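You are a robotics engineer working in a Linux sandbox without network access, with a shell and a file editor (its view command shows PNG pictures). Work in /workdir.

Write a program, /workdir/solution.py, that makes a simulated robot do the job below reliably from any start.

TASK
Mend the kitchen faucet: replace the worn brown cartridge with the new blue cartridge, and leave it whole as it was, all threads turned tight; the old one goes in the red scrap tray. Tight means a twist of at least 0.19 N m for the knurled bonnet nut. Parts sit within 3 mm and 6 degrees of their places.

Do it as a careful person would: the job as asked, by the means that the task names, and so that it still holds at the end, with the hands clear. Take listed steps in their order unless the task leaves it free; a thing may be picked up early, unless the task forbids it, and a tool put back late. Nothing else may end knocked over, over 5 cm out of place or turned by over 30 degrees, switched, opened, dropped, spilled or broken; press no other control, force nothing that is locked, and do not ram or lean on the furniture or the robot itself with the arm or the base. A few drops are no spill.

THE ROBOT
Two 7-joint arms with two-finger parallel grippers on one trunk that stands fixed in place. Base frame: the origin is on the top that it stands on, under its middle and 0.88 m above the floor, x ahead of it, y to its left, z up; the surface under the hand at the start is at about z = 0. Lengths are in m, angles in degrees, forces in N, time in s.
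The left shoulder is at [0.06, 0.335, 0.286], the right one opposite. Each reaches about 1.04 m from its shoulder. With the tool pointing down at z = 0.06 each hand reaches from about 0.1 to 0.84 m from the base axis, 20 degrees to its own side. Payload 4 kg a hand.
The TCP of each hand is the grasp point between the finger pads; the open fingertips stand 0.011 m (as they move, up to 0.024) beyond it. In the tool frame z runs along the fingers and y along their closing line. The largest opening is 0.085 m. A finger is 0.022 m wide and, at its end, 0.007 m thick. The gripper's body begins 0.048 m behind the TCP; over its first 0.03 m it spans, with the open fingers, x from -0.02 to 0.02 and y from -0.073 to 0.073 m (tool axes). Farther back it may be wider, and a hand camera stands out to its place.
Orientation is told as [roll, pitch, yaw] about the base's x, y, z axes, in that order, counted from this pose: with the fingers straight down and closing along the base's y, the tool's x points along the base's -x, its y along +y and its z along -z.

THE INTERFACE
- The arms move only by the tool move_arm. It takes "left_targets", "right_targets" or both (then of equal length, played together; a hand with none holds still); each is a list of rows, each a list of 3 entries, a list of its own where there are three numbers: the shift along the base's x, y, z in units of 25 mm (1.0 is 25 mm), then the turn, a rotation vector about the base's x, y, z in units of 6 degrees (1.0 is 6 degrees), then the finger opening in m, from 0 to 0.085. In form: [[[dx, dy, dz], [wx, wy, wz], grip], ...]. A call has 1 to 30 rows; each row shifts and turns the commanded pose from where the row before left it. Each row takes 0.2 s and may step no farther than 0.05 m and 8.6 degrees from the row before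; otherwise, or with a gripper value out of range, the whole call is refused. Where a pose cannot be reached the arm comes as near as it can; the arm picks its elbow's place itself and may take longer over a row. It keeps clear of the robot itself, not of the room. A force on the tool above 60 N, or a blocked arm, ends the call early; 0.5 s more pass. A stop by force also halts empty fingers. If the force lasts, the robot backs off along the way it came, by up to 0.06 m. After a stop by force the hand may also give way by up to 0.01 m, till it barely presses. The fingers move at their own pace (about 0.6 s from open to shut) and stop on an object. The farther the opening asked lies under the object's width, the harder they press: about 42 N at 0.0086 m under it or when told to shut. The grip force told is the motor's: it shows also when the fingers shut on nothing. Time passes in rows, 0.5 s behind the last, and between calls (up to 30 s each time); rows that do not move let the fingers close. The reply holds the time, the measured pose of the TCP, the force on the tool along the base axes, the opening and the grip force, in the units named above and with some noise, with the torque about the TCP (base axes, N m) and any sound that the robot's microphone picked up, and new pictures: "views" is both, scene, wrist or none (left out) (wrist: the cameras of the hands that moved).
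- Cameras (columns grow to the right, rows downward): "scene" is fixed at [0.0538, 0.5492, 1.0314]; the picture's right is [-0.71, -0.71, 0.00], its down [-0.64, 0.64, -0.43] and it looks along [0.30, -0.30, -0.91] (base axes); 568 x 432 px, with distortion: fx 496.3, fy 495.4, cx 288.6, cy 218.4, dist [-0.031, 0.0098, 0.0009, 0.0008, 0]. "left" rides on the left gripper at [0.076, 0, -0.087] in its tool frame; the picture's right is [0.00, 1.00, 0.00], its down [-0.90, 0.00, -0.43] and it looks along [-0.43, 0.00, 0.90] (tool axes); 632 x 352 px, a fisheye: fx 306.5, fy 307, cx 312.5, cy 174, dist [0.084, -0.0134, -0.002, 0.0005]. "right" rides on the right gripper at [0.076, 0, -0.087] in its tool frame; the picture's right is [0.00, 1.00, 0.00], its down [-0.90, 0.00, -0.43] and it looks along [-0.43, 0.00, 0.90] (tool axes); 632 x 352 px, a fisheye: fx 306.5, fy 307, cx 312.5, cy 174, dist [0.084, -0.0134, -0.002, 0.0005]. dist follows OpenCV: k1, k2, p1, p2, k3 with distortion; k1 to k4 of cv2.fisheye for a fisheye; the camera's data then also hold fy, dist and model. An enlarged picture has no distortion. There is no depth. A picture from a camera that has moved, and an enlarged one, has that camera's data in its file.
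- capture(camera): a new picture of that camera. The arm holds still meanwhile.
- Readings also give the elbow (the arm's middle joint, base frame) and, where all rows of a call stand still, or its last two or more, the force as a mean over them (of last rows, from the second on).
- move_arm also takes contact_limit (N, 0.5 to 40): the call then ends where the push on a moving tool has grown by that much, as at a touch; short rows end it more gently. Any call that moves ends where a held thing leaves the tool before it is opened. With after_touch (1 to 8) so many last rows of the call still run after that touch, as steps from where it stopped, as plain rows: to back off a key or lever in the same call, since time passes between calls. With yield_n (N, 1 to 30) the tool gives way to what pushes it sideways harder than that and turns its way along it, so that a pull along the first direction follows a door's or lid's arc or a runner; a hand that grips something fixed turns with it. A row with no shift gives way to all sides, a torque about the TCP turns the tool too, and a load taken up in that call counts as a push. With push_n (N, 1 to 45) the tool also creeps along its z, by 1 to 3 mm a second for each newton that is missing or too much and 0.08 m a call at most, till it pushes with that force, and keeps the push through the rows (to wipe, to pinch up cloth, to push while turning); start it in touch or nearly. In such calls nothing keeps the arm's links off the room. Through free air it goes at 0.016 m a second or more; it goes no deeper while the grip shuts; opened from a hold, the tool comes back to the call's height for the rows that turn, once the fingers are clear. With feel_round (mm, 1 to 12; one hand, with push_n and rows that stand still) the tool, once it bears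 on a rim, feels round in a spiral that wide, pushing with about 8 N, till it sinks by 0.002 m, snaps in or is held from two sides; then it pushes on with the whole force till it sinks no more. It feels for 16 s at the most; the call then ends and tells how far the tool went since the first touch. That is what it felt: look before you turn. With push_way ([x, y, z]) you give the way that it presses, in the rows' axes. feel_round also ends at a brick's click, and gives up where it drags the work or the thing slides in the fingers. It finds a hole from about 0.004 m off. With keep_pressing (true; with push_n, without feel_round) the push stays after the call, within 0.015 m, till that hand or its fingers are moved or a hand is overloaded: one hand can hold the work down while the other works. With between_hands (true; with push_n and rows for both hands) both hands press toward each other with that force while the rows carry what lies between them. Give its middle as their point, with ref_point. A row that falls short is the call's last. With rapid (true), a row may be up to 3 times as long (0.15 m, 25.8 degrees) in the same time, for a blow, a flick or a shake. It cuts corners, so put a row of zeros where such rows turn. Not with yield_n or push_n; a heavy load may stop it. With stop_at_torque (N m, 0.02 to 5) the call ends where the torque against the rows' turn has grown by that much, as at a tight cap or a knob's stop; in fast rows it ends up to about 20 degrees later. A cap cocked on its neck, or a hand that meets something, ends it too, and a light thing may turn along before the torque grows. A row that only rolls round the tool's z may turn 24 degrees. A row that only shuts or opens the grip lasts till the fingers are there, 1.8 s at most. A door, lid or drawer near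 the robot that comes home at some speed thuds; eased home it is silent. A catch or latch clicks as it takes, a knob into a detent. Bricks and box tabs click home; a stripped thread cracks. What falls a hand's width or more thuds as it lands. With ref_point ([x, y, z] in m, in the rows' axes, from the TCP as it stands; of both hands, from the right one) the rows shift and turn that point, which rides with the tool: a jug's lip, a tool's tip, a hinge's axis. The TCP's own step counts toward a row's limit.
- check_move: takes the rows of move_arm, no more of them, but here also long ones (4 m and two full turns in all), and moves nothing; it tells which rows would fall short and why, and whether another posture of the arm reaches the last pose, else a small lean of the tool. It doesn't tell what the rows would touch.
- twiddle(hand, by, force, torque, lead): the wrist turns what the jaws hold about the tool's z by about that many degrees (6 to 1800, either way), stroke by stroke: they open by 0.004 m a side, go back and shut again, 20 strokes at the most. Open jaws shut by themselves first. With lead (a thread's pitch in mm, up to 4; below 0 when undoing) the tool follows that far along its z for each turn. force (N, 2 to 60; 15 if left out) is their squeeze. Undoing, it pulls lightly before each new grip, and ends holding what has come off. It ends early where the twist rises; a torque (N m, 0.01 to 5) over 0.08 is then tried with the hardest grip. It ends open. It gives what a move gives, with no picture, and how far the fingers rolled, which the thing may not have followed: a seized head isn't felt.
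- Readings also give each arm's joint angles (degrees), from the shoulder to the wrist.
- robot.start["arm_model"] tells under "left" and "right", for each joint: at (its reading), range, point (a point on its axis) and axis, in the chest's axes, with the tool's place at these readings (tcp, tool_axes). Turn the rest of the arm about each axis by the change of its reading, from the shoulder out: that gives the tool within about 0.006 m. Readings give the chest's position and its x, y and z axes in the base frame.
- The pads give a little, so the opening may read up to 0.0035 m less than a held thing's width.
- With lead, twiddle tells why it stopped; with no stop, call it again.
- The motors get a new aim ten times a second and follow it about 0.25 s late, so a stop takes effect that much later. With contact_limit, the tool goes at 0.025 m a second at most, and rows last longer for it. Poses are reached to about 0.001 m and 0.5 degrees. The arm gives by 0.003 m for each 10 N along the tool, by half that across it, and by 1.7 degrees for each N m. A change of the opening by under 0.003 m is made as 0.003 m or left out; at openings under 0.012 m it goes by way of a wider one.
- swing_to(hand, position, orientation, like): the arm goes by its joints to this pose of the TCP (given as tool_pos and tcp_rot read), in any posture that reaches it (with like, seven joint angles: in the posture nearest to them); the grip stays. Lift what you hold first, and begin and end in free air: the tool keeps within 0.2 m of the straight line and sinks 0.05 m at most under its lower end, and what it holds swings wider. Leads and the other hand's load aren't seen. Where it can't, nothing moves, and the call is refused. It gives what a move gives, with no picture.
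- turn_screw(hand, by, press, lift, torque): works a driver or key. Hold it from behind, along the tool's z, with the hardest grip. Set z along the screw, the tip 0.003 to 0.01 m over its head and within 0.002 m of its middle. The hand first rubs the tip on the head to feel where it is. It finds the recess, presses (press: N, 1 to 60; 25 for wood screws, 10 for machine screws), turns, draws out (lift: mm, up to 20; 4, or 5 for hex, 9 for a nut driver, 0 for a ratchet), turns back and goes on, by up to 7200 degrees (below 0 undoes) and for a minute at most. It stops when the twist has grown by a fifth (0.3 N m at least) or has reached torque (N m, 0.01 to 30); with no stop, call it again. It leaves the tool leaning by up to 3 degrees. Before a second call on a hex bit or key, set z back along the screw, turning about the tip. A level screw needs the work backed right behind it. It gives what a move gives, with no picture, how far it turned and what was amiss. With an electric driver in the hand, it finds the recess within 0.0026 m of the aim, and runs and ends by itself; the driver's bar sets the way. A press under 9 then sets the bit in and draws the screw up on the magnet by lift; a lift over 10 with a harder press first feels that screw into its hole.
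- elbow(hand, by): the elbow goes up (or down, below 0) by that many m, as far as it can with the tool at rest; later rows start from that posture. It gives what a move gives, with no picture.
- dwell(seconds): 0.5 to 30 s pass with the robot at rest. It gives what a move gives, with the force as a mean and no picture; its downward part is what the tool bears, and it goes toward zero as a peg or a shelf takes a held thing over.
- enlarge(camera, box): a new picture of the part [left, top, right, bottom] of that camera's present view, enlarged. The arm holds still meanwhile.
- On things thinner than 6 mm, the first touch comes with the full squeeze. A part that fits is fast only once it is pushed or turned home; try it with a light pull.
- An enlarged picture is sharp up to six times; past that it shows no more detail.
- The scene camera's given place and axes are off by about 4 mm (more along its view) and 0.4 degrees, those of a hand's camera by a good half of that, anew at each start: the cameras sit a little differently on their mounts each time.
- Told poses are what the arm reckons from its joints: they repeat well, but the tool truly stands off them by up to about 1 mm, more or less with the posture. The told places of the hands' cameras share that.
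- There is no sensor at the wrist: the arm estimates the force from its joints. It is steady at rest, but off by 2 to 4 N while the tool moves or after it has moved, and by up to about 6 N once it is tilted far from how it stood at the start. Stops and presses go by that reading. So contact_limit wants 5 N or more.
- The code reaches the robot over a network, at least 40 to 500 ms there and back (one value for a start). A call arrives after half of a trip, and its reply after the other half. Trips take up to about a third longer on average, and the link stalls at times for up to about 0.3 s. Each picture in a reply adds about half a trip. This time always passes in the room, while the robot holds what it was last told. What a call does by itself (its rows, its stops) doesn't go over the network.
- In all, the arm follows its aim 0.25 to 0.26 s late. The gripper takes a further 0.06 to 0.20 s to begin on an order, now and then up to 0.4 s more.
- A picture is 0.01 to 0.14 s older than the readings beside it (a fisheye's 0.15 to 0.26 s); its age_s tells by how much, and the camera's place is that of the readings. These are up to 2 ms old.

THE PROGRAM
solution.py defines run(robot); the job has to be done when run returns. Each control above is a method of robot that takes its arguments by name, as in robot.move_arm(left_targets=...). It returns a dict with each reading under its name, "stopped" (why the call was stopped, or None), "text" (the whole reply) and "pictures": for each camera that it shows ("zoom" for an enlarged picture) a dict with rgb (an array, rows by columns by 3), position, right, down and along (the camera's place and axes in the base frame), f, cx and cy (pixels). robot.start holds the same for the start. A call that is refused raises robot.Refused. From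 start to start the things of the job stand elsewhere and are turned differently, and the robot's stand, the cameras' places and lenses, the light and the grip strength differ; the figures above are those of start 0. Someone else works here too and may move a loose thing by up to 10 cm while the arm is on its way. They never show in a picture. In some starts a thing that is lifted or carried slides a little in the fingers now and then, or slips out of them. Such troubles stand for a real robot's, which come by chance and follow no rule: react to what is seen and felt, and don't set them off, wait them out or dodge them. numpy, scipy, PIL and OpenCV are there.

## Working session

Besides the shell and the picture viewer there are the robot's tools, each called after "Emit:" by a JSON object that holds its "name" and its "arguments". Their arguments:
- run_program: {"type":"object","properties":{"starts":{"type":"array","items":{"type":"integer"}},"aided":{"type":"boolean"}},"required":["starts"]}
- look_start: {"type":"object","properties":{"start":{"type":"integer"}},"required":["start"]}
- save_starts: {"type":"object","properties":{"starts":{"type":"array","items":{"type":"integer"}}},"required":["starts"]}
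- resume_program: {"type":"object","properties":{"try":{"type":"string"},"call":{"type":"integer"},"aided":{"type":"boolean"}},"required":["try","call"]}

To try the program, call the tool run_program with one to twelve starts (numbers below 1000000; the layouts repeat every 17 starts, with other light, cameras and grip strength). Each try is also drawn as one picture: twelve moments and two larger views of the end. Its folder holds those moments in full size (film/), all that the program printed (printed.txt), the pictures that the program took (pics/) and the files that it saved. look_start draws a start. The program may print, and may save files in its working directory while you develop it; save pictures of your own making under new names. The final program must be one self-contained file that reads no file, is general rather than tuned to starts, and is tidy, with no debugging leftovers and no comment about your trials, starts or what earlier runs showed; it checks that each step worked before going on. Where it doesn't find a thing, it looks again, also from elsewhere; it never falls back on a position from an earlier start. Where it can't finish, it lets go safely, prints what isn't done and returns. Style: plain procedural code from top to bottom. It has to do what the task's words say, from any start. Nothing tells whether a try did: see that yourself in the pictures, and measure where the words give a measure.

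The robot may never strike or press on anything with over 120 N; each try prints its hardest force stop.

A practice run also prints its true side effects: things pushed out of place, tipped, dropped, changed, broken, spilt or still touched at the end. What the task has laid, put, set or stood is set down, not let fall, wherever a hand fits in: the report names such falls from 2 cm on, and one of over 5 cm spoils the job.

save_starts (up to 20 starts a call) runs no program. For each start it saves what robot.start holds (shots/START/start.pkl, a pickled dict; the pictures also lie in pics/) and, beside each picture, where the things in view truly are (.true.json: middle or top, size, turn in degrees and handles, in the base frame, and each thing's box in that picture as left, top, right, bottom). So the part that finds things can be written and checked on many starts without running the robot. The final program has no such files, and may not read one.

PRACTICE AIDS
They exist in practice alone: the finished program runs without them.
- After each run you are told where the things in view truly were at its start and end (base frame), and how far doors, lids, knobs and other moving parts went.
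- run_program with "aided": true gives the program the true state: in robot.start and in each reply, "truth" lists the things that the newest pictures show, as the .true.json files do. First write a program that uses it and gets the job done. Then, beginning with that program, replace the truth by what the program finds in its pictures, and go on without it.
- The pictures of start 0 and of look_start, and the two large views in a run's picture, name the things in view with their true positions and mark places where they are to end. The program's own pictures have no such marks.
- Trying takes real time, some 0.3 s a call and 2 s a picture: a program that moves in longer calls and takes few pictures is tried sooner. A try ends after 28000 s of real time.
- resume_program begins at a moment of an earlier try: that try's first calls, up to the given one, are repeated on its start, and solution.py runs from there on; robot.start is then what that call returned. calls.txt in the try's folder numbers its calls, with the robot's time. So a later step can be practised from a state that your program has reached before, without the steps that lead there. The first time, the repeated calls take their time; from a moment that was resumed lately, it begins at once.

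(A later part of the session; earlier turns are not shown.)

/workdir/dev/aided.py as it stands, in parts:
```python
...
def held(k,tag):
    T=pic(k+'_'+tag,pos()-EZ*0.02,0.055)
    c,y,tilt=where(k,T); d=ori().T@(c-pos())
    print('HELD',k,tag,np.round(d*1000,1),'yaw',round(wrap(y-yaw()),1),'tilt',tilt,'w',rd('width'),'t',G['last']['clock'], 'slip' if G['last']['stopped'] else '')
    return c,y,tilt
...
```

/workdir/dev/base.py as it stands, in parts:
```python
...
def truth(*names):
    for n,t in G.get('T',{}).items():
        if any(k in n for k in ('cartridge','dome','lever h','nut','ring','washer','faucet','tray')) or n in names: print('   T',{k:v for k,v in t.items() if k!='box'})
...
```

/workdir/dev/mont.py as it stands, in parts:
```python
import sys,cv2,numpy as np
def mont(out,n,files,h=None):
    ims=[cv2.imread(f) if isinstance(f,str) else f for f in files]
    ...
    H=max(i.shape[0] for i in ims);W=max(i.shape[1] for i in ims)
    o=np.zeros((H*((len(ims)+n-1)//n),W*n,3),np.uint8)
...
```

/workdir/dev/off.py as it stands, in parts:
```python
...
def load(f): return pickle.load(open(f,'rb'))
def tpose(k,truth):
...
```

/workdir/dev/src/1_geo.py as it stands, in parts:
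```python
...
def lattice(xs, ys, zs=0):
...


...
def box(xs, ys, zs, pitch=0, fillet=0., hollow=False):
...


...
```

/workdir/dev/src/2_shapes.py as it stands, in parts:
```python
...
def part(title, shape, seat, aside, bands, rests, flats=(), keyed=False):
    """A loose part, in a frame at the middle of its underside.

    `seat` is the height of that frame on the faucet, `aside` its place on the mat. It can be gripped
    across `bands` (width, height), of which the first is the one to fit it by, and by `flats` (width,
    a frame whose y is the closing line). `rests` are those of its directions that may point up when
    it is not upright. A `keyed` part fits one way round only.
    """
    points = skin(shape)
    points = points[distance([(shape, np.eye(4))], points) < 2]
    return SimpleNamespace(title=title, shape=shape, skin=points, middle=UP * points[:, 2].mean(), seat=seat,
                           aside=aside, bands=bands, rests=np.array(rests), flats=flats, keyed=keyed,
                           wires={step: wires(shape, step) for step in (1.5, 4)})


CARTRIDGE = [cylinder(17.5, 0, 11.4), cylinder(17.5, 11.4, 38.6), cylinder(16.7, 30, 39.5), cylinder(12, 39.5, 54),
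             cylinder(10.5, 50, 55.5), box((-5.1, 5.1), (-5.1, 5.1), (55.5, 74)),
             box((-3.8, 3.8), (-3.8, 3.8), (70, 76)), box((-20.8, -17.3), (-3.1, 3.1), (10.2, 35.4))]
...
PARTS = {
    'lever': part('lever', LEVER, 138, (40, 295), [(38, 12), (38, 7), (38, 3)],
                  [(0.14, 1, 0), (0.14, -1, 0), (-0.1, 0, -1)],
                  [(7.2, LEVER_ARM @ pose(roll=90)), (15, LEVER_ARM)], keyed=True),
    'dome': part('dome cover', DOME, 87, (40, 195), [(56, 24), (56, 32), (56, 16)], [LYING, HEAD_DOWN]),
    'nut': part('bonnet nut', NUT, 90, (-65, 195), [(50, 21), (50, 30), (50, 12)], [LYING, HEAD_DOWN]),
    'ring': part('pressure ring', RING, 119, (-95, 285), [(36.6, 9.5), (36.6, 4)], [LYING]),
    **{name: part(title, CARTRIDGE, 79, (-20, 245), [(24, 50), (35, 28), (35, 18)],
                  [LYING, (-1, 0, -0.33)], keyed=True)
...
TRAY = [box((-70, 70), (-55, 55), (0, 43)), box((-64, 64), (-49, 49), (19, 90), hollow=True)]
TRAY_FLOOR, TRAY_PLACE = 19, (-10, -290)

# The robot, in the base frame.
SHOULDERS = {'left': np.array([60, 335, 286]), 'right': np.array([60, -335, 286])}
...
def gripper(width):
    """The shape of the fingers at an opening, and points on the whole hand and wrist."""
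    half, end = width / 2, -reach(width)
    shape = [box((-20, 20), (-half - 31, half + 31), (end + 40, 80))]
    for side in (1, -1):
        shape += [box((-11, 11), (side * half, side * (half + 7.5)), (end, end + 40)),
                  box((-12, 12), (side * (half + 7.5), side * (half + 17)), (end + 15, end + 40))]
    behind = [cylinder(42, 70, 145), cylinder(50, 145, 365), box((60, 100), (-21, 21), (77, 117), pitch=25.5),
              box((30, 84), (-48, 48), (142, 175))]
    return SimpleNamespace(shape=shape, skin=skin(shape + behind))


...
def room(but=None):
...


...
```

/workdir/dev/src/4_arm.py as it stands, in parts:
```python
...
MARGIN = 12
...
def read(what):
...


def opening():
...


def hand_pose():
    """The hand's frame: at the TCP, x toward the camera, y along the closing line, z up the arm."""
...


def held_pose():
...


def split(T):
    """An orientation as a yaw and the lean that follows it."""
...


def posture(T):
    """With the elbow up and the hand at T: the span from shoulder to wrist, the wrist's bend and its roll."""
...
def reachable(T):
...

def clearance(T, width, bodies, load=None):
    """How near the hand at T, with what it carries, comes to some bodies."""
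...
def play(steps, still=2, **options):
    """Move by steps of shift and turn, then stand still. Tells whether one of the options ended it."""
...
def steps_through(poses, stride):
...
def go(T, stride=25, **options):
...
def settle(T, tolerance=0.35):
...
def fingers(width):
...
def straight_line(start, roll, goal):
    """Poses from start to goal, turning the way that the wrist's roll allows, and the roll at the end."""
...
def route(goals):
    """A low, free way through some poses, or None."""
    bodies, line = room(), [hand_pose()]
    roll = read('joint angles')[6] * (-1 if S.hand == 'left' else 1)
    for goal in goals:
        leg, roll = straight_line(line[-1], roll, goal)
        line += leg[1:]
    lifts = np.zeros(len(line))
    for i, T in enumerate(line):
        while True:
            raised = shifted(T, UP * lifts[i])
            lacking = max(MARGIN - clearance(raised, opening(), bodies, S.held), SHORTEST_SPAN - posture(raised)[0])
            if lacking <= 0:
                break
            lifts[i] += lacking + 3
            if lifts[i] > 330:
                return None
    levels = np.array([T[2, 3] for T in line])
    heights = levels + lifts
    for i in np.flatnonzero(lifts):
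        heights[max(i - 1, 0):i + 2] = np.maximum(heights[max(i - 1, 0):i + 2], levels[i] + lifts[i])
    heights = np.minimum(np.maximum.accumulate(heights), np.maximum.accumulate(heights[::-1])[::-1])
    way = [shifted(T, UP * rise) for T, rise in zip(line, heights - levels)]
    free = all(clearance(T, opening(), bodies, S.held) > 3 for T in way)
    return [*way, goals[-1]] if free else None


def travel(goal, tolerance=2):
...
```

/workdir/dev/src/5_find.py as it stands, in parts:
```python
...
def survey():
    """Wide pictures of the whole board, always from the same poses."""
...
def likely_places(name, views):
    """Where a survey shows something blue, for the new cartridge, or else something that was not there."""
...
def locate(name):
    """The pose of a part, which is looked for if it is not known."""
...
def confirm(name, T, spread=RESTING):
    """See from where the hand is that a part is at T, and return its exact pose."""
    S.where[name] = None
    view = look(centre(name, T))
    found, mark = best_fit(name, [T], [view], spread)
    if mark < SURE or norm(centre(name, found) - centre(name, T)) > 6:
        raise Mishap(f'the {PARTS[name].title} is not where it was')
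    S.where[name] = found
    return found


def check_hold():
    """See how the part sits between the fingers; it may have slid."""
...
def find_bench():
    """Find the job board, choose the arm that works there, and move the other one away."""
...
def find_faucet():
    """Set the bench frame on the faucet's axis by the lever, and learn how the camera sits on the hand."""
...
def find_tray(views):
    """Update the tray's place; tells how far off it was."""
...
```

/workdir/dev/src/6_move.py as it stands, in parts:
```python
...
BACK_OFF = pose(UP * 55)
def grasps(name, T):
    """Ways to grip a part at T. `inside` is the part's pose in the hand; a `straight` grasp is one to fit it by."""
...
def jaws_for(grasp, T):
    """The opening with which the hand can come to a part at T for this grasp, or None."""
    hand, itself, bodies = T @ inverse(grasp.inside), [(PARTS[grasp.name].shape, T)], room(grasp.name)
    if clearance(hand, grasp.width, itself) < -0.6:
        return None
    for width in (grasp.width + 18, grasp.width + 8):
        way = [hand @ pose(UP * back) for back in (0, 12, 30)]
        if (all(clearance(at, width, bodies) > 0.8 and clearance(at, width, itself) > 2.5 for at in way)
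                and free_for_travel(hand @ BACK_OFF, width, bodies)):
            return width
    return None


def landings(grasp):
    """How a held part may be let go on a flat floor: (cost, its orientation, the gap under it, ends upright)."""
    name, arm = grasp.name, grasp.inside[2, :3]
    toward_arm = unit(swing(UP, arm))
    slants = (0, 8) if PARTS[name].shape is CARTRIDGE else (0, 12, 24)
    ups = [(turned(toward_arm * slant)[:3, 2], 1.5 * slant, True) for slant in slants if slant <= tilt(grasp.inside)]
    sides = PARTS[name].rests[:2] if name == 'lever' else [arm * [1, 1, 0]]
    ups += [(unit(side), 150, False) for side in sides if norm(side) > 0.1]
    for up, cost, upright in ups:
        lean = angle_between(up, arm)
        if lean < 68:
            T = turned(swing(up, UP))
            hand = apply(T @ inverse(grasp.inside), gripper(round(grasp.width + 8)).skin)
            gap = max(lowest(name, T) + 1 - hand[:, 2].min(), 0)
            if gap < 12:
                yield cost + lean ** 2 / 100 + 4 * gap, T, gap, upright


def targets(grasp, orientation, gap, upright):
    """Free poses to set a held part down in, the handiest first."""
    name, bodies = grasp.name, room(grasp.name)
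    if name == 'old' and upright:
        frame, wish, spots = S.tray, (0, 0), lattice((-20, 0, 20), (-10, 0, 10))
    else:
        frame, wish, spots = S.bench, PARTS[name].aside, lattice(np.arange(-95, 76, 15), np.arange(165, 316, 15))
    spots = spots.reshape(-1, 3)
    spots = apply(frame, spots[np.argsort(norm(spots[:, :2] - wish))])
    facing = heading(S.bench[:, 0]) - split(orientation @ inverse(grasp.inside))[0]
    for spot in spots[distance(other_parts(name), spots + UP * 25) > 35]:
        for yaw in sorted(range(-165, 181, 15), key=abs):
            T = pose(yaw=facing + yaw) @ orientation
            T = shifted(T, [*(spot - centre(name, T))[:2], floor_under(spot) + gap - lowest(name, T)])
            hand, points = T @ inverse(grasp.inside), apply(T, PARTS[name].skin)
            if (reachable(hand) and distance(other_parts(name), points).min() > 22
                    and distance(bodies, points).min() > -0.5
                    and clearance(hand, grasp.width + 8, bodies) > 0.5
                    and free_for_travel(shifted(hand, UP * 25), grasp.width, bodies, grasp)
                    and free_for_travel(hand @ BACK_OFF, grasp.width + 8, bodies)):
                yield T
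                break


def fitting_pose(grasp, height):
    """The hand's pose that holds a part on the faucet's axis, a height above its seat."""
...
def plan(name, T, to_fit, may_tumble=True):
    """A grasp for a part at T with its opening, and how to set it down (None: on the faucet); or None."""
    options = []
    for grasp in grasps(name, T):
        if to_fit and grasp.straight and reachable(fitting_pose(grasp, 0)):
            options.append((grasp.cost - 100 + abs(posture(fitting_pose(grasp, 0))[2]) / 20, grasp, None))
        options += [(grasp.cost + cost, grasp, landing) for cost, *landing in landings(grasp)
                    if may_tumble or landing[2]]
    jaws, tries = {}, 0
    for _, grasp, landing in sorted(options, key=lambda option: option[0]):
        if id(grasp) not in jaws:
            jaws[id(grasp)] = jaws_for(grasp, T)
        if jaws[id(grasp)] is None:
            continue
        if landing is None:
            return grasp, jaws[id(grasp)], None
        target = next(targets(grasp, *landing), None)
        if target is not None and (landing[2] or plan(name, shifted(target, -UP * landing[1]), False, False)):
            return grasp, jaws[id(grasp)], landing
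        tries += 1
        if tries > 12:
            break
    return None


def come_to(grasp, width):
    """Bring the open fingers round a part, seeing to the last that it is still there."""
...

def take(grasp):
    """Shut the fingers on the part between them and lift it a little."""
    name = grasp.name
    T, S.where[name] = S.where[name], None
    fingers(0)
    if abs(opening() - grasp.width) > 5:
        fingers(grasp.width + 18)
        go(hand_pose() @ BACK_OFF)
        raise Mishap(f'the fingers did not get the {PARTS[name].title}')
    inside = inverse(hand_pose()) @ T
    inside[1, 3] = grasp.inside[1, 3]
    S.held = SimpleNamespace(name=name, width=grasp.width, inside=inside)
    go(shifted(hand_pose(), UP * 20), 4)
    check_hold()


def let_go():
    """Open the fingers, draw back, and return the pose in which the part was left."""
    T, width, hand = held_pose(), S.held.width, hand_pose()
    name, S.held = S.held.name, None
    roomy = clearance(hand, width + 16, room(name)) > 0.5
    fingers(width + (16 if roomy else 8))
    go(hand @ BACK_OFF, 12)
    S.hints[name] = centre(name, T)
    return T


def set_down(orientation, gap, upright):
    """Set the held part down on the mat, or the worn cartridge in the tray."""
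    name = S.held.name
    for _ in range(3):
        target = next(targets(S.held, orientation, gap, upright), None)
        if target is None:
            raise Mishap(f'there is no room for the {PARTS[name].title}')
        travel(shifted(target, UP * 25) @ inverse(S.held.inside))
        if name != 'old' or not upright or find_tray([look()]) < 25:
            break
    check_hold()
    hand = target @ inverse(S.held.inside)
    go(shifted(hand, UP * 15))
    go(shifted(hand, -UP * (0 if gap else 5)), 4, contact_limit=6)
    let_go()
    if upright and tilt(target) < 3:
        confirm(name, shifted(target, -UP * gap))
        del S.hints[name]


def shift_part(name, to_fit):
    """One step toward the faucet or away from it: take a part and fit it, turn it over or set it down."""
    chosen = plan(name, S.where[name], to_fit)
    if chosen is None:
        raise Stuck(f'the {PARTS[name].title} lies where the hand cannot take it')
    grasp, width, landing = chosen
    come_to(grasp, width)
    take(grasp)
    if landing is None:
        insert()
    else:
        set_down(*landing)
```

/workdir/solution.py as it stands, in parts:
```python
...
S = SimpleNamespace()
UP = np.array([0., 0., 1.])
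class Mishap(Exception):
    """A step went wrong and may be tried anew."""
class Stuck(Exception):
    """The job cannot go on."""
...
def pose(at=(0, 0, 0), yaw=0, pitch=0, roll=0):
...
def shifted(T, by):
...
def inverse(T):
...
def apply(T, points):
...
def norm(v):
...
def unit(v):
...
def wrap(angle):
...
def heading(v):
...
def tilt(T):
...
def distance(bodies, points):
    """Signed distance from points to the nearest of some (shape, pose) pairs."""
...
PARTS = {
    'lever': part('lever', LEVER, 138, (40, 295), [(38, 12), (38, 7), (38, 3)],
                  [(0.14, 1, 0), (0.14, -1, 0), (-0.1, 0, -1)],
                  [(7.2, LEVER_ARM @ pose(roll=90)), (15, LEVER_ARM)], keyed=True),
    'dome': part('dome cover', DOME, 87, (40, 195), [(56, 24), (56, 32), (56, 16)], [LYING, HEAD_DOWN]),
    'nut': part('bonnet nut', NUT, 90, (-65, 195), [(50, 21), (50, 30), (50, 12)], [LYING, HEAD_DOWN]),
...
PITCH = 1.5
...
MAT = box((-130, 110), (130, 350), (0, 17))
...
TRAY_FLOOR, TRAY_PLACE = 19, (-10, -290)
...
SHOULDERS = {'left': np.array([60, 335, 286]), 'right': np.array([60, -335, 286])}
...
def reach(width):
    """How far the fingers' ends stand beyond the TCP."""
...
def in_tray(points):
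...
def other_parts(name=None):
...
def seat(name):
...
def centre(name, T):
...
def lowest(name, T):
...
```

```bash
cd /workdir/dev/src; python3 - <<'E'
s=open('4_arm.py').read()
s=s.replace("return [*way, goals[-1]] if free else None","return [way[0], *way, way[-1], goals[-1]] if free else None")
open('4_arm.py','w').write(s)
s=open('6_move.py').read()
s=s.replace("clearance(at, width, itself) > 2.5","clearance(at, width, itself) > 2")
s=s.replace("(cost, its orientation, the gap under it, ends upright)","(cost, its orientation, the gap under it, is it final)")
s=s.replace('''    ups += [(unit(side), 150, False) for side in sides if norm(side) > 0.1]
    for up, cost, upright in ups:''','''    ups += [(unit(side), 20 if name == 'old' else 150, name == 'old') for side in sides if norm(side) > 0.1]
    for up, cost, final in ups:''')
s=s.replace("T, gap, upright","T, gap, final")
s=s.replace("def targets(grasp, orientation, gap, upright):","def targets(grasp, orientation, gap):").replace("if name == 'old' and upright:","if name == 'old':")
s=s.replace("target = next(targets(grasp, *landing), None)","target = next(targets(grasp, *landing[:2]), None)")
s=s.replace("def set_down(orientation, gap, upright):","def set_down(orientation, gap):").replace("targets(S.held, orientation, gap, upright)","targets(S.held, orientation, gap)")
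s=s.replace("if name != 'old' or not upright or find_tray","if name != 'old' or find_tray")
s=s.replace('''    if upright and tilt(target) < 3:
        confirm(name, shifted(target, -UP * gap))
        del S.hints[name]
''','''    S.laid.add(name)
    if tilt(target) < 3:
        confirm(name, shifted(target, -UP * gap))
''')
a=s.index('def shift_part')
s=s[:a]
a=s.index('def take(grasp)'); b=s.index('def let_go')
s=s[:a]+'''def take(grasp):
    """Shut the fingers on the part between them, and lift it a little."""
    name = grasp.name
    T, S.where[name] = S.where[name], None
    S.laid.discard(name)
    fingers(0)
    if abs(opening() - grasp.width) > 5:
        fingers(grasp.width + 18)
        go(hand_pose() @ BACK_OFF)
        raise Mishap(f'the fingers did not get the {PARTS[name].title}')
    inside = inverse(hand_pose()) @ T
    inside[1, 3] = grasp.inside[1, 3]
    if name == 'nut' and above_seat(name, T) < ENGAGED[name]:
        unscrew()
    S.held = SimpleNamespace(name=name, width=grasp.width, inside=inside)
    go(shifted(hand_pose(), UP * 20), 4)
    check_hold()


'''+s[b:]
open('6_move.py','w').write(s)
s=open('5_find.py').read()
s=s.replace('''    S.where[name] = found
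    return found
''','''    S.where[name] = found
    S.hints.pop(name, None)
    return found
''')
open('5_find.py','w').write(s)
E
cat > 7_job.py <<'E'
# ---------------------------------------------------------------- the faucet

STROKE = 190
TWIST = 0.33
ENGAGED = {'new': 2.5, 'ring': 2.5, 'nut': 7.5, 'dome': 2.5, 'lever': 14}


def above_seat(name, T):
    """How far above its seat a part is; infinite unless it stands on the faucet the right way."""
    off = inverse(seat(name)) @ T
    askew = PARTS[name].keyed and abs(heading(off[:, 0])) > 6
    return np.inf if askew or norm(off[:2, 3]) > 3 or tilt(off) > 5 else off[2, 3]


def roll_to(roll, height):
    """Turn the open hand round the faucet's axis to a roll of the wrist, at a height."""
    goal = pose((*S.bench[:2, 3], height), heading(S.bench[:3, 3] - SHOULDERS[S.hand]) + roll)
    play(steps_through(straight_line(hand_pose(), posture(hand_pose())[2], goal)[0], 25), still=0)
    settle(goal, 0.7)


def screw(by, **options):
    """Turn the hand about the vertical, following the nut's thread."""
    count = int(abs(by) / 8) + 1
    return play([np.array([0, 0, PITCH / 360, 0, 0, 1]) * by / count] * count, **options)


def unscrew():
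    """Undo the nut stroke by stroke, till it follows a light pull; it is then left in the grip."""
    height = hand_pose()[2, 3]
    for stroke in range(14):
        gripping = hand_pose()
        if not go(shifted(gripping, UP * 7), 2, contact_limit=9):
            return
        go(gripping)
        fingers(62)
        roll_to(-STROKE / 2, height + min(stroke * STROKE * PITCH / 360, 4))
        fingers(0)
        screw(STROKE, still=0)
    raise Stuck('the bonnet nut does not come off')


def twist():
    """The torque about the vertical, read at rest."""
    play([], still=4)
    return read('moment')[2]


def bears_twist():
    """Turn the nut on in small steps; tells whether it stands against the twist that counts as tight."""
    fingers(62)
    idle = twist()
    fingers(0)
    for _ in range(15):
        screw(-3, still=0)
        if twist() - idle > TWIST:
            loaded = twist()
            fingers(62)
            return loaded - twist() > 0.8 * TWIST
    return False


def tighten():
    """Run the nut down its thread and turn it tight."""
    height = PARTS['nut'].seat + PARTS['nut'].bands[0][1] + reach(50) - 6
    fingers(62)
    travel(S.bench @ pose(UP * (height + 55)))
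    go(S.bench @ pose(UP * height), 5, contact_limit=10)
    for _ in range(14):
        roll_to(STROKE / 2, height)
        fingers(44)
        tight = screw(-STROKE, still=0, stop_at_torque=0.25) and bears_twist()
        fingers(62)
        if tight:
            break
    roll_to(0, height)
    go(hand_pose() @ BACK_OFF)
    if not tight:
        raise Mishap('the bonnet nut does not get tight')


def press_lever():
    """Press the lever home on its stem with the shut fingers."""
    touching = S.bench @ pose(UP * (S.where['lever'][2, 3] + 28 + reach(0)))
    travel(shifted(touching, UP * 30))
    fingers(0)
    go(shifted(touching, -UP * 10), 4, contact_limit=8)
    play([], still=12, push_n=45)
    go(shifted(touching, UP * 30))
    fingers(70)


def insert():
    """Lower the held part onto the faucet, feeling for its place if it catches, and let it go."""
    name = S.held.name
    clear = (101 if name == 'new' else 155) + MARGIN + 3 - PARTS[name].seat
    travel(fitting_pose(S.held, clear))
    for yaw in (0, 3, -3, 6, -6) if PARTS[name].keyed else (0, 0, 0):
        check_hold()
        turn = S.bench @ pose(yaw=yaw) @ inverse(S.bench)
        above = turn @ fitting_pose(S.held, clear - MARGIN)
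        go(above)
        settle(above, 0.3)
        go(turn @ fitting_pose(S.held, -5), 5, contact_limit=8)
        if held_pose()[2, 3] - PARTS[name].seat > ENGAGED[name]:
            play([], still=2, push_n=10, feel_round=3)
        if held_pose()[2, 3] - PARTS[name].seat < ENGAGED[name]:
            if name == 'lever':
                play([], still=10, push_n=22)
            left = let_go()
            confirm(name, shifted(seat(name), UP * max(left[2, 3] - PARTS[name].seat, 0)), ON_AXIS)
            return
        go(shifted(hand_pose(), UP * (clear + PARTS[name].seat - held_pose()[2, 3])), 8)
    raise Mishap(f'the {PARTS[name].title} does not go in')


# ---------------------------------------------------------------- the job

def shift_part(name, to_fit):
    """Take a part, and fit it, turn it over or set it down."""
    chosen = plan(name, S.where[name], to_fit)
    if chosen is None:
        raise Stuck(f'the {PARTS[name].title} lies where the hand cannot take it')
    grasp, width, landing = chosen
    come_to(grasp, width)
    take(grasp)
    if landing is None:
        insert()
    else:
        set_down(*landing[:2])


def put_away():
    """Set down what is still in the hand after a mishap."""
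    for _, orientation, gap, _ in sorted(landings(S.held), key=lambda landing: landing[0]):
        if next(targets(S.held, orientation, gap), None) is not None:
            return set_down(orientation, gap)
    raise Stuck(f'there is no room for the {PARTS[S.held.name].title}')


def take_off(name):
    """A step in getting a part off the faucet; tells whether it is where it belongs."""
    T = locate(name)
    if name == 'old':
        done = name in S.laid and in_tray(centre(name, T)) and lowest(name, T) < TRAY_FLOOR + 4
    else:
        done = tilt(T) < 5 and T[2, 3] < 21 and distance([([MAT], S.bench)], T[:3, 3]) < 5
    if not done:
        shift_part(name, False)
    return done


def put_on(name):
    """A step in getting a part onto the faucet; tells whether it is home."""
    gap = above_seat(name, locate(name))
    if gap > ENGAGED[name]:
        shift_part(name, True)
        return False
    if name == 'nut':
        tighten()
    elif name == 'lever':
        press_lever()
    else:
        return True
    if above_seat(name, confirm(name, seat(name), ON_AXIS)) < 2:
        return True
    shift_part(name, False)
    return False


def persist(step, name):
    """Repeat a step on a part, through any mishaps, till it is done."""
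    for _ in range(16):
        try:
            if S.held:
                put_away()
            if step(name):
                return
        except Mishap as mishap:
            print(f'Trying anew: {mishap}.')
    raise Stuck(f'the {PARTS[name].title} could not be brought to its place')


def withdraw():
    """Lower what is held till it stands, let it go, and take the hand clear."""
    if S.held:
        go(shifted(hand_pose(), -UP * (lowest(S.held.name, held_pose()) + 5)), 5, contact_limit=6)
        let_go()
    if S.hand:
        fingers(min(opening() + 12, 85))
        go(shifted(hand_pose(), UP * max(270 - hand_pose()[2, 3], 0)))


def run(robot):
    S.__dict__.update(robot=robot, reading=robot.start, hand=None, held=None, mount=np.eye(4),
                      where=dict.fromkeys(PARTS), hints={}, laid=set())
    steps = [(take_off, name) for name in ('lever', 'dome', 'nut', 'ring', 'old')]
    steps += [(put_on, name) for name in ('new', 'ring', 'nut', 'dome', 'lever')]
    try:
        find_bench()
        find_faucet()
        S.first_views = survey()
        find_tray(S.first_views[:1])
        S.hints['new'] = next(likely_places('new', S.first_views), None)
        locate('new')
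        S.first_parts = other_parts()
        while steps:
            persist(*steps[0])
            steps.pop(0)
        print('The faucet is mended.')
    except (Stuck, Mishap, robot.Refused) as trouble:
        left = [f"{step.__name__.replace('_', ' ')} the {PARTS[name].title}" for step, name in steps]
        print(f"Stopped: {trouble}. Not done: {', '.join(left)}.")
    try:
        withdraw()
    except (Mishap, robot.Refused) as trouble:
        print(f'The hand is not clear: {trouble}.')
E
sed -i 's/^ANYHOW = .*/ON_AXIS = (0.5, 0.5, 4, 1.5, 1.5, 3)\nANYHOW = (5, 5, 5, 12, 12, 12)/' 5_find.py
cat > ../trail.py <<'E'


# ======== dev trailer
import sys, pickle, time, traceback
np.set_printoptions(precision=1, suppress=True, linewidth=200)
_NAMES=dict(lever='lever handle',dome='dome cover',nut='knurled bonnet nut',ring='pressure ring',old='worn brown cartridge',new='new blue cartridge')
_HGT=dict(lever=35,dome=49,nut=42,ring=8,old=76,new=76)
_D=SimpleNamespace(log=None,depth=0,n=0,truth={},calls=0,pics=0)
def _log(*a):
    print('%4d %6.1f'%(_D.calls,S.reading['clock']),' '*_D.depth,*a,file=_D.log,flush=True)
def _p(T):
    if T is None: return 'None'
    if getattr(S,'bench',None) is not None: T=inverse(S.bench)@T
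    y,l=split(T); return '%s y%.1f t%.1f'%(T[:3,3],y,tilt(T))
def _f(x):
    if isinstance(x,np.ndarray) and x.shape==(4,4): return _p(x)
    if isinstance(x,np.ndarray) and x.shape==(3,) and getattr(S,'bench',None) is not None: return str(apply(inverse(S.bench),x))
    if isinstance(x,(float,np.floating)): return '%.2f'%x
    if isinstance(x,SimpleNamespace): return '<%s w%s %s>'%(getattr(x,'name','view'),getattr(x,'width',''),inverse(x.inside)[:3,3] if hasattr(x,'inside') else '')
    if isinstance(x,(list,tuple)): return '('+', '.join(_f(y) for y in x[:4])+')' if len(x)<5 and not (len(x) and hasattr(x[0],'picture')) else '[%d]'%len(x)
    return getattr(x,'__name__',str(x))
def _state():
    return {k:v for k,v in S.__dict__.items() if k in('bench','tray','where','mount','hand','held','camera','hints','laid','grip')}|dict(reading={k:v for k,v in S.reading.items() if k!='pictures'})
def _dump(tag,**kw):
    _D.n+=1; pk=lambda vs:[dict(picture=v.picture,eye=v.eye,hidden=v.hidden) for v in vs]
    kw={k:(pk(v) if k.endswith('views') else v) for k,v in kw.items()}
    pickle.dump(dict(state=_state(),truth=dict(_D.truth),**kw),open('d%03d_%s.pkl'%(_D.n,tag),'wb')); _log('dump',_D.n,tag)
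def _wrap(name,before=True,after=None):
    f=globals()[name]
    def g(*a,**k):
        if before: _log(name,*[_f(x) for x in a])
        _D.depth+=1; t=time.process_time()
        try: r=f(*a,**k)
        except (Mishap,Stuck) as e:
            if not getattr(e,'seen',0): e.seen=1; _log('!!',type(e).__name__,e,'| hand',_p(hand_pose()),'w%.1f'%opening(),S.reading['stopped'])
            raise
        finally: _D.depth-=1
        if after: after(r,time.process_time()-t,*a,**k)
        return r
    g.__name__=name; globals()[name]=g
def _true(name,T):
    t=_D.truth.get(_NAMES[name])
    if not t: return ''
    if t.get('tilt',0)>5: return 'TRUE %s tilt %s'%(apply(inverse(S.bench),np.array(t['centre'])*1000),t['tilt'])
    U=pose(np.array(t['centre'])*1000,t['yaw']+90)@pose((dict(lever=33.5,old=1.7,new=1.7).get(name,0),0,-_HGT[name]/2))
    return 'err %s y%.1f'%(S.bench[:3,:3].T@(T-U)[:3,3],wrap(heading(T[:,0])-heading(U[:,0])) if PARTS[name].keyed else 0)
def _a_fit(r,t,name,guesses,views,spread,*a):
    _log('fit',name,'%.2f'%r[1],_p(r[0]),_true(name,r[0]),'n%d v%d'%(len(guesses),len(views)))
    if len(views)==1 and len(guesses)==1 and r[1]<0.62: _dump('low_'+name,name=name,guess=guesses[0],found=r[0],views=views)
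def _a_ident(r,t,name,point,views):
    _log('identified',name,'%.2f'%r[1],_p(r[0]),'%.0fs'%t); _dump('ident_'+name,name=name,point=point,found=r[0],mark=r[1],views=views)
def _a_go(r,t,T,*a,**k):
    if k: _log('go->',r,_p(hand_pose()),'aim',_p(T),'F',read('contact_force'),'held',_p(held_pose()) if S.held else '')
def _a_play(r,t,steps,still=2,**k):
    if 'push_n' in k or 'stop_at_torque' in k or 'out of reach' in S.reading['text']:
        _log('play',k,r,_p(hand_pose()),'F',read('contact_force'),'M',read('moment'),[l[:200] for l in S.reading['text'].split('\n') if not l.startswith(('left_','right_','clock','chest','left joints','right joints'))])
def _a_travel(r,t,goal,*a): _log('at',_p(hand_pose()),'j',np.array(read('joint angles')).round(),'roll %.0f'%posture(goal)[2],'%.1fs'%t)
def _a_plan(r,t,name,T,to_fit,may=True):
    if may:
        _log('plan','%.1fs'%t,None if r is None else ('hand',_p(T@inverse(r[0].inside)),'w',r[0].width,r[1],None if r[2] is None else ('tilt %.0f'%tilt(r[2][0]),'gap %.1f'%r[2][1],r[2][2])))
        if r is None: _dump('noplan',name=name,T=T,to_fit=to_fit)
def _a_survey(r,t): _dump('survey',views=r,first_parts=getattr(S,'first_parts',None))
for _n in ('find_bench','persist','come_to','take','let_go','set_down','insert','unscrew','tighten','press_lever','inspect','withdraw','put_away'): _wrap(_n)
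_wrap('find_faucet',True,lambda r,t:_log('bench',S.bench[:2,3],'%.2f'%heading(S.bench[:,0]),'mount',S.mount[:3,3],np.round(Rotation.from_matrix(S.mount[:3,:3]).as_rotvec(degrees=True),2).tolist(),_true('lever',seat('lever'))))
_wrap('best_fit',False,_a_fit); _wrap('identify',False,_a_ident); _wrap('go',False,_a_go); _wrap('play',False,_a_play); _wrap('travel',False,_a_travel); _wrap('plan',False,_a_plan); _wrap('survey',True,_a_survey)
_wrap('twist',False,lambda r,t:_log('twist',r)); _wrap('spot_bench',False,lambda r,t,v:_log('spot_bench %.2f'%r[0],r[1][:2,3],heading(r[1][:,0]))); _wrap('spot_tray',False,lambda r,t,v:_log('spot_tray %.2f'%r[0],_p(r[1])))
_wrap('check_hold',False,lambda r,t:_log('hold',S.held.inside[:3,3],'t%.1f'%tilt(S.held.inside),'w%.1f'%opening())); _wrap('confirm',False)
class _Robot:
    def __init__(s,r): s.r=r; s.start=r.start; s.Refused=r.Refused
    def __getattr__(s,n):
        def f(**k):
            r=getattr(s.r,n)(**k); _D.calls+=1
            if 'truth' in r and r.get('pictures'): _D.truth={t['name']:t for t in r['truth']}
            if 'sound' in r['text'] or 'thud' in r['text'] or 'crack' in r['text']: _log('SOUND',[l for l in r['text'].split('\n') if 'sound' in l or 'thud' in l or 'crack' in l])
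            return r
        return f
_run=run
def run(robot):
    _D.log=open('log.txt','w'); t=time.process_time()
    try: _run(_Robot(robot))
    except Exception: traceback.print_exc(file=_D.log); print(traceback.format_exc()[-600:])
    _log('end cpu %.0f'%(time.process_time()-t)); _D.log.close()
E
cat > ../mk.sh <<'E'
cd /workdir; cat dev/src/*.py dev/trail.py > solution.py; python3 -m pyflakes solution.py 2>/dev/null | head; python3 -c "exec(open('solution.py').read())"
E
sh ../mk.sh
cat > ../t9.py <<'E'
exec(open('/workdir/dev/off.py').read())
import json
for i in range(17):
    s=load(f'/workdir/shots/{i}/start.pkl'); th={}
    for f in glob.glob(f'/workdir/shots/{i}/pics/*.true.json'):
        for t in json.load(open(f))['things']: th[t['name']]=t
    B=tpose('dome',th.values()); B[2,3]=0
    S.__dict__.update(bench=B,tray=B@pose((*TRAY_PLACE,0)),hand='left' if B[1,3]>0 else 'right',held=None,where={n:None for n in PARTS})
    S.where.update({n:seat(n) for n in PARTS if n!='new'}); S.where['new']=tpose('new',th.values())
    out=[]; t0=time.time()
    for name,fit in [(n,False) for n in ('lever','dome','nut','ring','old')]+[(n,True) for n in ('new','ring','nut','dome','lever')]:
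        for k in range(3):
            if S.where[name] is None: out.append(name+' ?'); S.where[name]=seat(name); break
            r=plan(name,S.where[name],fit)
            if r is None: out.append(name+' NONE'); break
            g,w,l=r; H=inverse(B)@S.where[name]@inverse(g.inside)
            T=seat(name) if l is None else next(targets(g,*l[:2])); S.where[name]=T; P=(inverse(B)@T)[:2,3]
            out.append('%s%s(y%.0f%s)%s'%(name[:2],'' if g.straight else '*',split(H)[0],' t%.0f'%tilt(H) if tilt(H)>1 else '','' if l is None else '%.0f,%.0f'%tuple(P)))
            if l is None or not fit: break
    print(i,' '.join(out),'%.0fs'%(time.time()-t0))
E
python3 ../t9.py
```

```text
0 le(y0)40,300 do*(y0)40,195 nu*(y0)-65,195 ri(y0)-95,285 ol(y0)-10,-290 new NONE ri(y0) nu(y0) do(y0) le(y15) 5s
1 le(y-0)40,300 do*(y-0)40,195 nu*(y-0)-65,195 ri(y-0)-95,285 ol(y-0)-10,-290 ne(y-82) ri(y-0) nu(y-0) do(y-0) le(y-0) 3s
2 le(y-0)40,300 do*(y-0)40,195 nu*(y-0)-65,195 ri(y-0)-95,285 ol(y-0)-10,-290 ne(y116) ri(y-0) nu(y-0) do(y-0) le(y-0) 3s
3 le(y0)40,300 do*(y0)40,195 nu*(y0)-65,195 ri(y0)-95,285 ol(y0)-10,-290 ne(y-66) ri(y0) nu(y0) do(y0) le(y15) 3s
4 le(y0)40,300 do*(y0)40,195 nu*(y0)-65,195 ri(y0)-95,285 ol(y0)-10,-290 ne(y-142) ri(y-0) nu(y-0) do(y-0) le(y15) 4s
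5 le(y-0)40,300 do*(y-0)40,195 nu*(y-0)-65,195 ri(y-0)-80,270 ol(y-0)-10,-290 new NONE ri(y-0) nu(y-0) do(y-0) le(y30) 6s
6 le(y-0)40,300 do*(y-0)40,195 nu*(y-0)-65,195 ri(y-0)-95,285 ol(y-0)-10,-290 ne(y114) ri(y-0) nu(y-0) do(y-0) le(y-0) 3s
7 le(y0)40,300 do*(y0)40,195 nu*(y0)-65,195 ri(y0)-95,285 ol(y0)-10,-290 new NONE ri(y0) nu(y0) do(y0) le(y0) 6s
8 le(y-0)40,300 do*(y-0)40,195 nu*(y-0)-65,195 ri(y-0)-95,285 ol(y-0)-10,-290 ne(y-35) ri(y-0) nu(y-0) do(y-0) le(y-0) 4s
9 le(y0)40,300 do*(y0)40,195 nu*(y0)-65,195 ri(y0)-95,285 ol(y0)-10,-290 ne(y65) ri(y-0) nu(y-0) do(y-0) le(y15) 4s
10 le(y0)40,300 do*(y0)40,195 nu*(y0)-65,195 ri(y0)-95,285 ol(y0)-10,-290 ne(y-81) ri(y0) nu(y0) do(y0) le(y0) 4s
11 le(y0)40,300 do*(y0)40,195 nu*(y0)-65,195 ri(y0)-95,285 ol(y0)-10,-290 ne(y67) ri(y0) nu(y0) do(y0) le(y15) 5s
12 le(y0)40,300 do*(y0)40,195 nu*(y0)-65,195 ri(y0)-95,285 ol(y0)-10,-290 ne(y-80) ri(y0) nu(y0) do(y0) le(y0) 4s
13 le(y0)40,300 do*(y0)40,195 nu*(y0)-65,195 ri(y0)-95,285 ol(y0)-10,-290 ne(y114) ri(y0) nu(y0) do(y0) le(y0) 4s
14 le(y0)40,300 do*(y0)40,195 nu*(y0)-65,195 ri(y0)-95,285 ol(y0)-10,-290 ne(y116) ri(y0) nu(y0) do(y0) le(y0) 4s
15 le(y0)40,300 do*(y0)40,195 nu*(y0)-65,195 ri(y0)-95,285 ol(y0)-10,-290 ne(y-136) ri(y0) nu(y0) do(y0) le(y0) 5s
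16 le(y0)40,300 do*(y0)40,195 nu*(y0)-65,195 ri(y0)-95,285 ol(y0)-10,-290 ne(y67) ri(y0) nu(y0) do(y0) le(y15) 4s
```

```bash
cd /workdir; python3 - <<'E'
s=open('dev/src/2_shapes.py').read()
s=s.replace('''    shape = [box((-20, 20), (-half - 31, half + 31), (end + 40, 80))]
''','''    shape = [box((-20, 20), (-half - 31, half + 31), (46, 80))]
''').replace('''(end + 15, end + 40))]
''','''(end + 15, end + 40)),
                  box((-20, 20), (side * max(half - 8, 0), side * (half + 31)), (end + 40, 46))]
''')
open('dev/src/2_shapes.py','w').write(s)
E
cat > dev/t10.py <<'E'
exec(open('/workdir/dev/off.py').read())
import json
for i in (0,5,7):
    s=load(f'/workdir/shots/{i}/start.pkl'); th={}
    for f in glob.glob(f'/workdir/shots/{i}/pics/*.true.json'):
        for t in json.load(open(f))['things']: th[t['name']]=t
    B=tpose('dome',th.values()); B[2,3]=0
    S.__dict__.update(bench=B,tray=B@pose((*TRAY_PLACE,0)),hand='left' if B[1,3]>0 else 'right',held=None,where={n:None for n in PARTS})
    T=tpose('new',th.values()); print(i,(inverse(B)@T)[:3,3],apply(inverse(B),SHOULDERS['left']))
    gs=sorted(grasps('new',T),key=lambda g:g.cost); print(len(gs))
    for g in gs[:6]:
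        H=T@inverse(g.inside); print('%.1f'%g.cost,g.width,'yaw %.0f'%split(inverse(B)@H)[0],split(inverse(B)@H)[1],np.round(posture(H)),jaws_for(g,T),'%.1f %.1f %.1f %.1f'%(clearance(H,g.width,[(CARTRIDGE,T)]),clearance(H,g.width+18,[(CARTRIDGE,T)]),clearance(H,g.width+18,room()),clearance(H@BACK_OFF,g.width+18,room())),reachable(H@BACK_OFF),[(round(l[0]),next(targets(g,l[1],l[2]),None) is not None) for l in landings(g)])
E
python3 dev/t10.py
```

```text
0 [-114.91 -140.62   15.  ] [-256.6   -82.49  286.  ]
122
2.8 24 yaw -15 [ 3.88 14.49  0.  ] [255.  32.   3.] 42 -0.1 5.5 18.9 67.1 True [(2, True), (12, True)]
3.3 24 yaw -30 [ 7.5  12.99  0.  ] [255.  32.  -3.] 42 -0.1 5.5 19.6 70.0 True [(2, True), (12, True)]
9.0 24 yaw -0 [ 0. 30.  0.] [316.  47.   5.] None -1.9 4.5 15.2 38.3 True [(9, True), (17, True), (186, True)]
9.5 24 yaw 15 [-7.76 28.98  0.  ] [306.  46.   8.] None -1.9 4.5 15.8 45.3 True [(9, True), (17, True), (186, True)]
9.5 24 yaw -15 [ 7.76 28.98  0.  ] [321.  48.   2.] None -1.9 4.5 17.4 45.3 True [(9, True), (17, True), (186, True)]
10.0 24 yaw 30 [-15.    25.98   0.  ] [290.  43.  11.] None -1.9 4.5 20.7 50.0 True [(9, True), (17, True), (186, True)]
5 [  27.3  -150.52   15.  ] [-200.23 -158.26  286.  ]
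175
2.4 24 yaw 3 [-0.79 14.98  0.  ] [326.  40.   1.] None -0.1 5.5 5.6 1.4 True [(2, True), (12, True)]
2.7 24 yaw -12 [ 3.12 14.67  0.  ] [324.  39.  -7.] None -0.1 5.5 7.6 3.7 True [(2, True), (12, True)]
2.9 24 yaw 18 [-4.64 14.27  0.  ] [324.  39.   8.] None -0.1 5.5 9.4 4.7 True [(2, True), (12, True)]
3.2 24 yaw -27 [ 6.81 13.37  0.  ] [318.  38. -14.] None -0.1 5.5 14.7 10.0 True [(2, True), (12, True)]
3.4 24 yaw 33 [-8.17 12.58  0.  ] [317.  38.  15.] 42 -0.1 5.5 18.6 15.3 True [(2, True), (12, True)]
3.7 24 yaw -42 [10.04 11.15  0.  ] [309.  36. -21.] 42 -0.1 5.5 26.6 25.8 True [(2, True), (12, True)]
7 [-103.93 -195.19   15.  ] [-204.55  -40.89  286.  ]
149
2.4 24 yaw -4 [ 1.05 14.96  0.  ] [262.  31.  22.] 42 -0.1 5.5 24.0 67.1 True [(2, True), (12, True)]
2.9 24 yaw -19 [ 4.88 14.18  0.  ] [273.  33.  16.] 42 -0.1 5.5 29.7 67.5 True [(2, True), (12, True)]
3.4 24 yaw -34 [ 8.39 12.44  0.  ] [280.  34.   9.] 42 -0.1 5.5 35.6 69.0 True [(2, True), (12, True)]
3.9 24 yaw -49 [11.32  9.84  0.  ] [284.  35.   3.] 42 -0.1 5.5 35.7 71.2 True [(2, True), (12, True)]
4.4 24 yaw -64 [13.48  6.58  0.  ] [284.  35.  -3.] 42 -0.1 5.5 34.9 72.0 True [(2, True), (12, True)]
4.9 24 yaw -79 [14.72  2.86  0.  ] [280.  34.  -9.] 42 -0.1 5.5 34.8 69.6 True [(2, True), (12, True)]
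```

```bash
cd /workdir; python3 - <<'E'
s=open('dev/src/2_shapes.py').read()
s=s.replace("138, (40, 295)","138, (55, 315)").replace("87, (40, 195)","87, (55, 240)").replace("90, (-65, 195)","90, (25, 165)").replace("119, (-95, 285)","119, (-50, 165)").replace("79, (-20, 245)","79, (55, -165)")
s=s.replace("TRAY_FLOOR, TRAY_PLACE = 19, (-10, -290)\n","TRAY_FLOOR, TRAY_PLACE = 19, (-10, -290)\nSPOTS = lattice(np.arange(-95, 76, 15), [-180, -165, -150, *np.arange(165, 316, 15)]).reshape(-1, 3)\n")
s=s.replace("`aside` its place on the mat","`aside` its place on the board")
open('dev/src/2_shapes.py','w').write(s)
s=open('dev/src/6_move.py').read()
s=s.replace("lattice((-20, 0, 20), (-10, 0, 10))","lattice((-20, 0, 20), (-10, 0, 10)).reshape(-1, 3)").replace("lattice(np.arange(-95, 76, 15), np.arange(165, 316, 15))\n    spots = spots.reshape(-1, 3)\n","SPOTS\n")
open('dev/src/6_move.py','w').write(s)
s=open('dev/src/7_job.py').read()
s=s.replace("done = tilt(T) < 5 and T[2, 3] < 21 and distance([([MAT], S.bench)], T[:3, 3]) < 5","done = tilt(T) < 5 and T[2, 3] < 21 and norm(apply(S.bench, SPOTS) - T[:3, 3]).min() < 30")
open('dev/src/7_job.py','w').write(s)
E
python3 dev/t9.py; sh dev/mk.sh
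```

```text
0 le(y0)55,315 do(y0)55,240 nu(y0)25,165 ri(y0)-50,165 ol(y0)-10,-290 ne*(y-15 t15)55,-165 ne(y-0) ri(y0) nu(y0) do(y0) le(y15) 8s
1 le(y-0)55,315 do(y-0)55,240 nu(y-0)25,165 ri(y-0)-50,165 ol(y-0)-10,-290 ne(y-82) ri(y-0) nu(y-0) do(y-0) le(y-0) 7s
2 le(y-0)55,315 do(y-0)55,240 nu(y-0)25,165 ri(y-0)-50,165 ol(y-0)-10,-290 ne(y116) ri(y-0) nu(y-0) do(y-0) le(y-0) 7s
3 le(y0)55,315 do(y0)55,240 nu(y0)25,165 ri(y0)-50,165 ol(y0)-10,-290 ne(y-66) ri(y0) nu(y0) do(y0) le(y15) 7s
4 le(y0)55,315 do(y0)55,240 nu(y0)25,165 ri(y0)-50,165 ol(y0)-10,-290 ne(y-142) ri(y-0) nu(y-0) do(y-0) le(y15) 6s
5 le(y-0)55,315 do(y-0)55,240 nu(y-0)25,165 ri(y-0)-50,165 ol(y-0)-10,-290 ne*(y33 t15)55,-165 ne(y-120) ri(y-0) nu(y-0) do(y-0) le(y30) 5s
6 le(y-0)55,315 do(y-0)55,240 nu(y-0)25,165 ri(y-0)-50,165 ol(y-0)-10,-290 ne(y114) ri(y-0) nu(y-0) do(y-0) le(y-0) 6s
7 le(y0)55,315 do(y0)55,240 nu(y0)25,165 ri(y0)-50,165 ol(y0)-10,-290 ne*(y-4 t15)55,-165 ne(y-135) ri(y0) nu(y0) do(y0) le(y0) 6s
8 le(y-0)55,315 do(y-0)55,240 nu(y-0)25,165 ri(y-0)-50,165 ol(y-0)-10,-290 ne(y-35) ri(y-0) nu(y-0) do(y-0) le(y-0) 5s
9 le(y0)55,315 do(y0)55,240 nu(y0)25,165 ri(y0)-50,165 ol(y0)-10,-290 ne(y65) ri(y-0) nu(y-0) do(y-0) le(y15) 4s
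10 le(y0)55,315 do(y0)55,240 nu(y0)25,165 ri(y0)-50,165 ol(y0)-10,-290 ne(y-81) ri(y0) nu(y0) do(y0) le(y0) 4s
11 le(y0)55,315 do(y0)55,240 nu(y0)25,165 ri(y0)-50,165 ol(y0)-10,-290 ne(y67) ri(y0) nu(y0) do(y0) le(y15) 4s
12 le(y0)55,315 do(y0)55,240 nu(y0)25,165 ri(y0)-50,165 ol(y0)-10,-290 ne(y-80) ri(y0) nu(y0) do(y0) le(y0) 4s
13 le(y0)55,315 do(y0)55,240 nu(y0)25,165 ri(y0)-50,165 ol(y0)-10,-290 ne(y114) ri(y0) nu(y0) do(y0) le(y0) 4s
14 le(y0)55,315 do(y0)55,240 nu(y0)25,165 ri(y0)-50,165 ol(y0)-10,-290 ne(y116) ri(y0) nu(y0) do(y0) le(y0) 4s
15 le(y0)55,315 do(y0)55,240 nu(y0)25,165 ri(y0)-50,165 ol(y0)-10,-290 ne(y-136) ri(y0) nu(y0) do(y0) le(y0) 5s
16 le(y0)55,315 do(y0)55,240 nu(y0)25,165 ri(y0)-50,165 ol(y0)-10,-290 ne(y67) ri(y0) nu(y0) do(y0) le(y15) 6s
```

Emit:
{"name": "run_program", "arguments": {"starts": [2], "aided": true}}

```text
start 2: the program ran to its end; ended at 634 s after 319 calls; force stops 0; side effects: none; picture: runs/012_start2/film.png
truly, at the start (base frame, m): new blue cartridge middle [0.403, 0.186, 0.053], turned 49.0 degrees; dome cover middle [0.363, 0.348, 0.112], turned -97.0 degrees; lever handle middle [0.329, 0.352, 0.155], turned -97.0 degrees; red scrap tray top [0.319, 0.061, 0.019], turned -97.0 degrees; outlet tester middle [0.567, 0.07, 0.377], turned -97.0 degrees; moisture meter middle [0.644, 0.525, 0.373], turned 173.0 degrees; voltage pen middle [0.636, 0.425, 0.37], turned 173.0 degrees; tape measure middle [0.582, -0.062, 0.38], turned -117.0 degrees; sander switch middle [0.495, 0.003, 0.108], turned to -25.0 degrees (shut -25.0, open 25.0); laser measure middle [0.627, 0.325, 0.374], turned 173.0 degrees; voltage pen button middle [0.683, 0.419, 0.383], slid to -0.0 (shut 0.0, open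 0.003); stud finder middle [0.664, 0.643, 0.376], turned 173.0 degrees; carpenters pencil middle [0.564, -0.171, 0.364], turned 176.0 degrees; laser measure button middle [0.643, 0.323, 0.391], slid to -0.0 (shut 0.0, open 0.003); line laser middle [0.612, 0.196, 0.408], turned 173.0 degrees; orbital sander middle [0.537, -0.016, 0.078], turned 83.0 degrees
truly, at the end (base frame, m): new blue cartridge middle [0.361, 0.348, 0.117], turned -97.0 degrees; dome cover middle [0.362, 0.348, 0.112], turned -97.0 degrees; lever handle middle [0.329, 0.352, 0.156], turned -97.0 degrees; worn brown cartridge middle [0.321, 0.061, 0.057], turned -97.0 degrees; red scrap tray top [0.319, 0.061, 0.019], turned -97.0 degrees; faucet body middle [0.315, 0.353, 0.058], turned -97.0 degrees; faucet job board middle [0.353, 0.349, 0.015], turned -97.0 degrees; laser measure middle [0.627, 0.325, 0.374], turned 173.0 degrees; faucet leaflet middle [0.609, 0.343, 0.133], turned -97.0 degrees; laser measure button middle [0.643, 0.323, 0.391], slid to -0.0 (shut 0.0, open 0.003); voltage pen middle [0.636, 0.425, 0.37], turned 173.0 degrees; line laser middle [0.612, 0.196, 0.408], turned 173.0 degrees; voltage pen button middle [0.683, 0.419, 0.383], slid to -0.0 (shut 0.0, open 0.003); moisture meter middle [0.644, 0.525, 0.373], turned 173.0 degrees; line laser switch middle [0.622, 0.195, 0.463], turned to -25.0 degrees (shut -25.0, open 25.0); outlet tester middle [0.567, 0.07, 0.377], turned -97.0 degrees
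truly, parts that move: sander switch turns from -25 (shut) to 25 (open) degrees: -25 at the start, -25 to -25 on the way, -25 at the end; voltage pen button slides from 0 (shut) to 3 (open) mm: -0 at the start, -0 to -0 on the way, -0 at the end; laser measure button slides from 0 (shut) to 3 (open) mm: -0 at the start, -0 to -0 on the way, -0 at the end; line laser switch turns from -25 (shut) to 25 (open) degrees: -25 at the start, -25 to -25 on the way, -25 at the end; sanding pad turns from 0 (shut) to 360 (open) degrees: -0 at the start, -0 to -0 on the way, -0 at the end; sander battery gauge button slides from 0 (shut) to 2 (open) mm: -0 at the start, -0 to -0 on the way, -0 at the end; flat battery gauge button slides from 0 (shut) to 2 (open) mm: -0 at the start, -0 to -0 on the way, -0 at the end; staple gun lever turns from 0 (shut) to 24 (open) degrees: -0 at the start, -0 to -0 on the way, -0 at the end
The faucet is mended.
```

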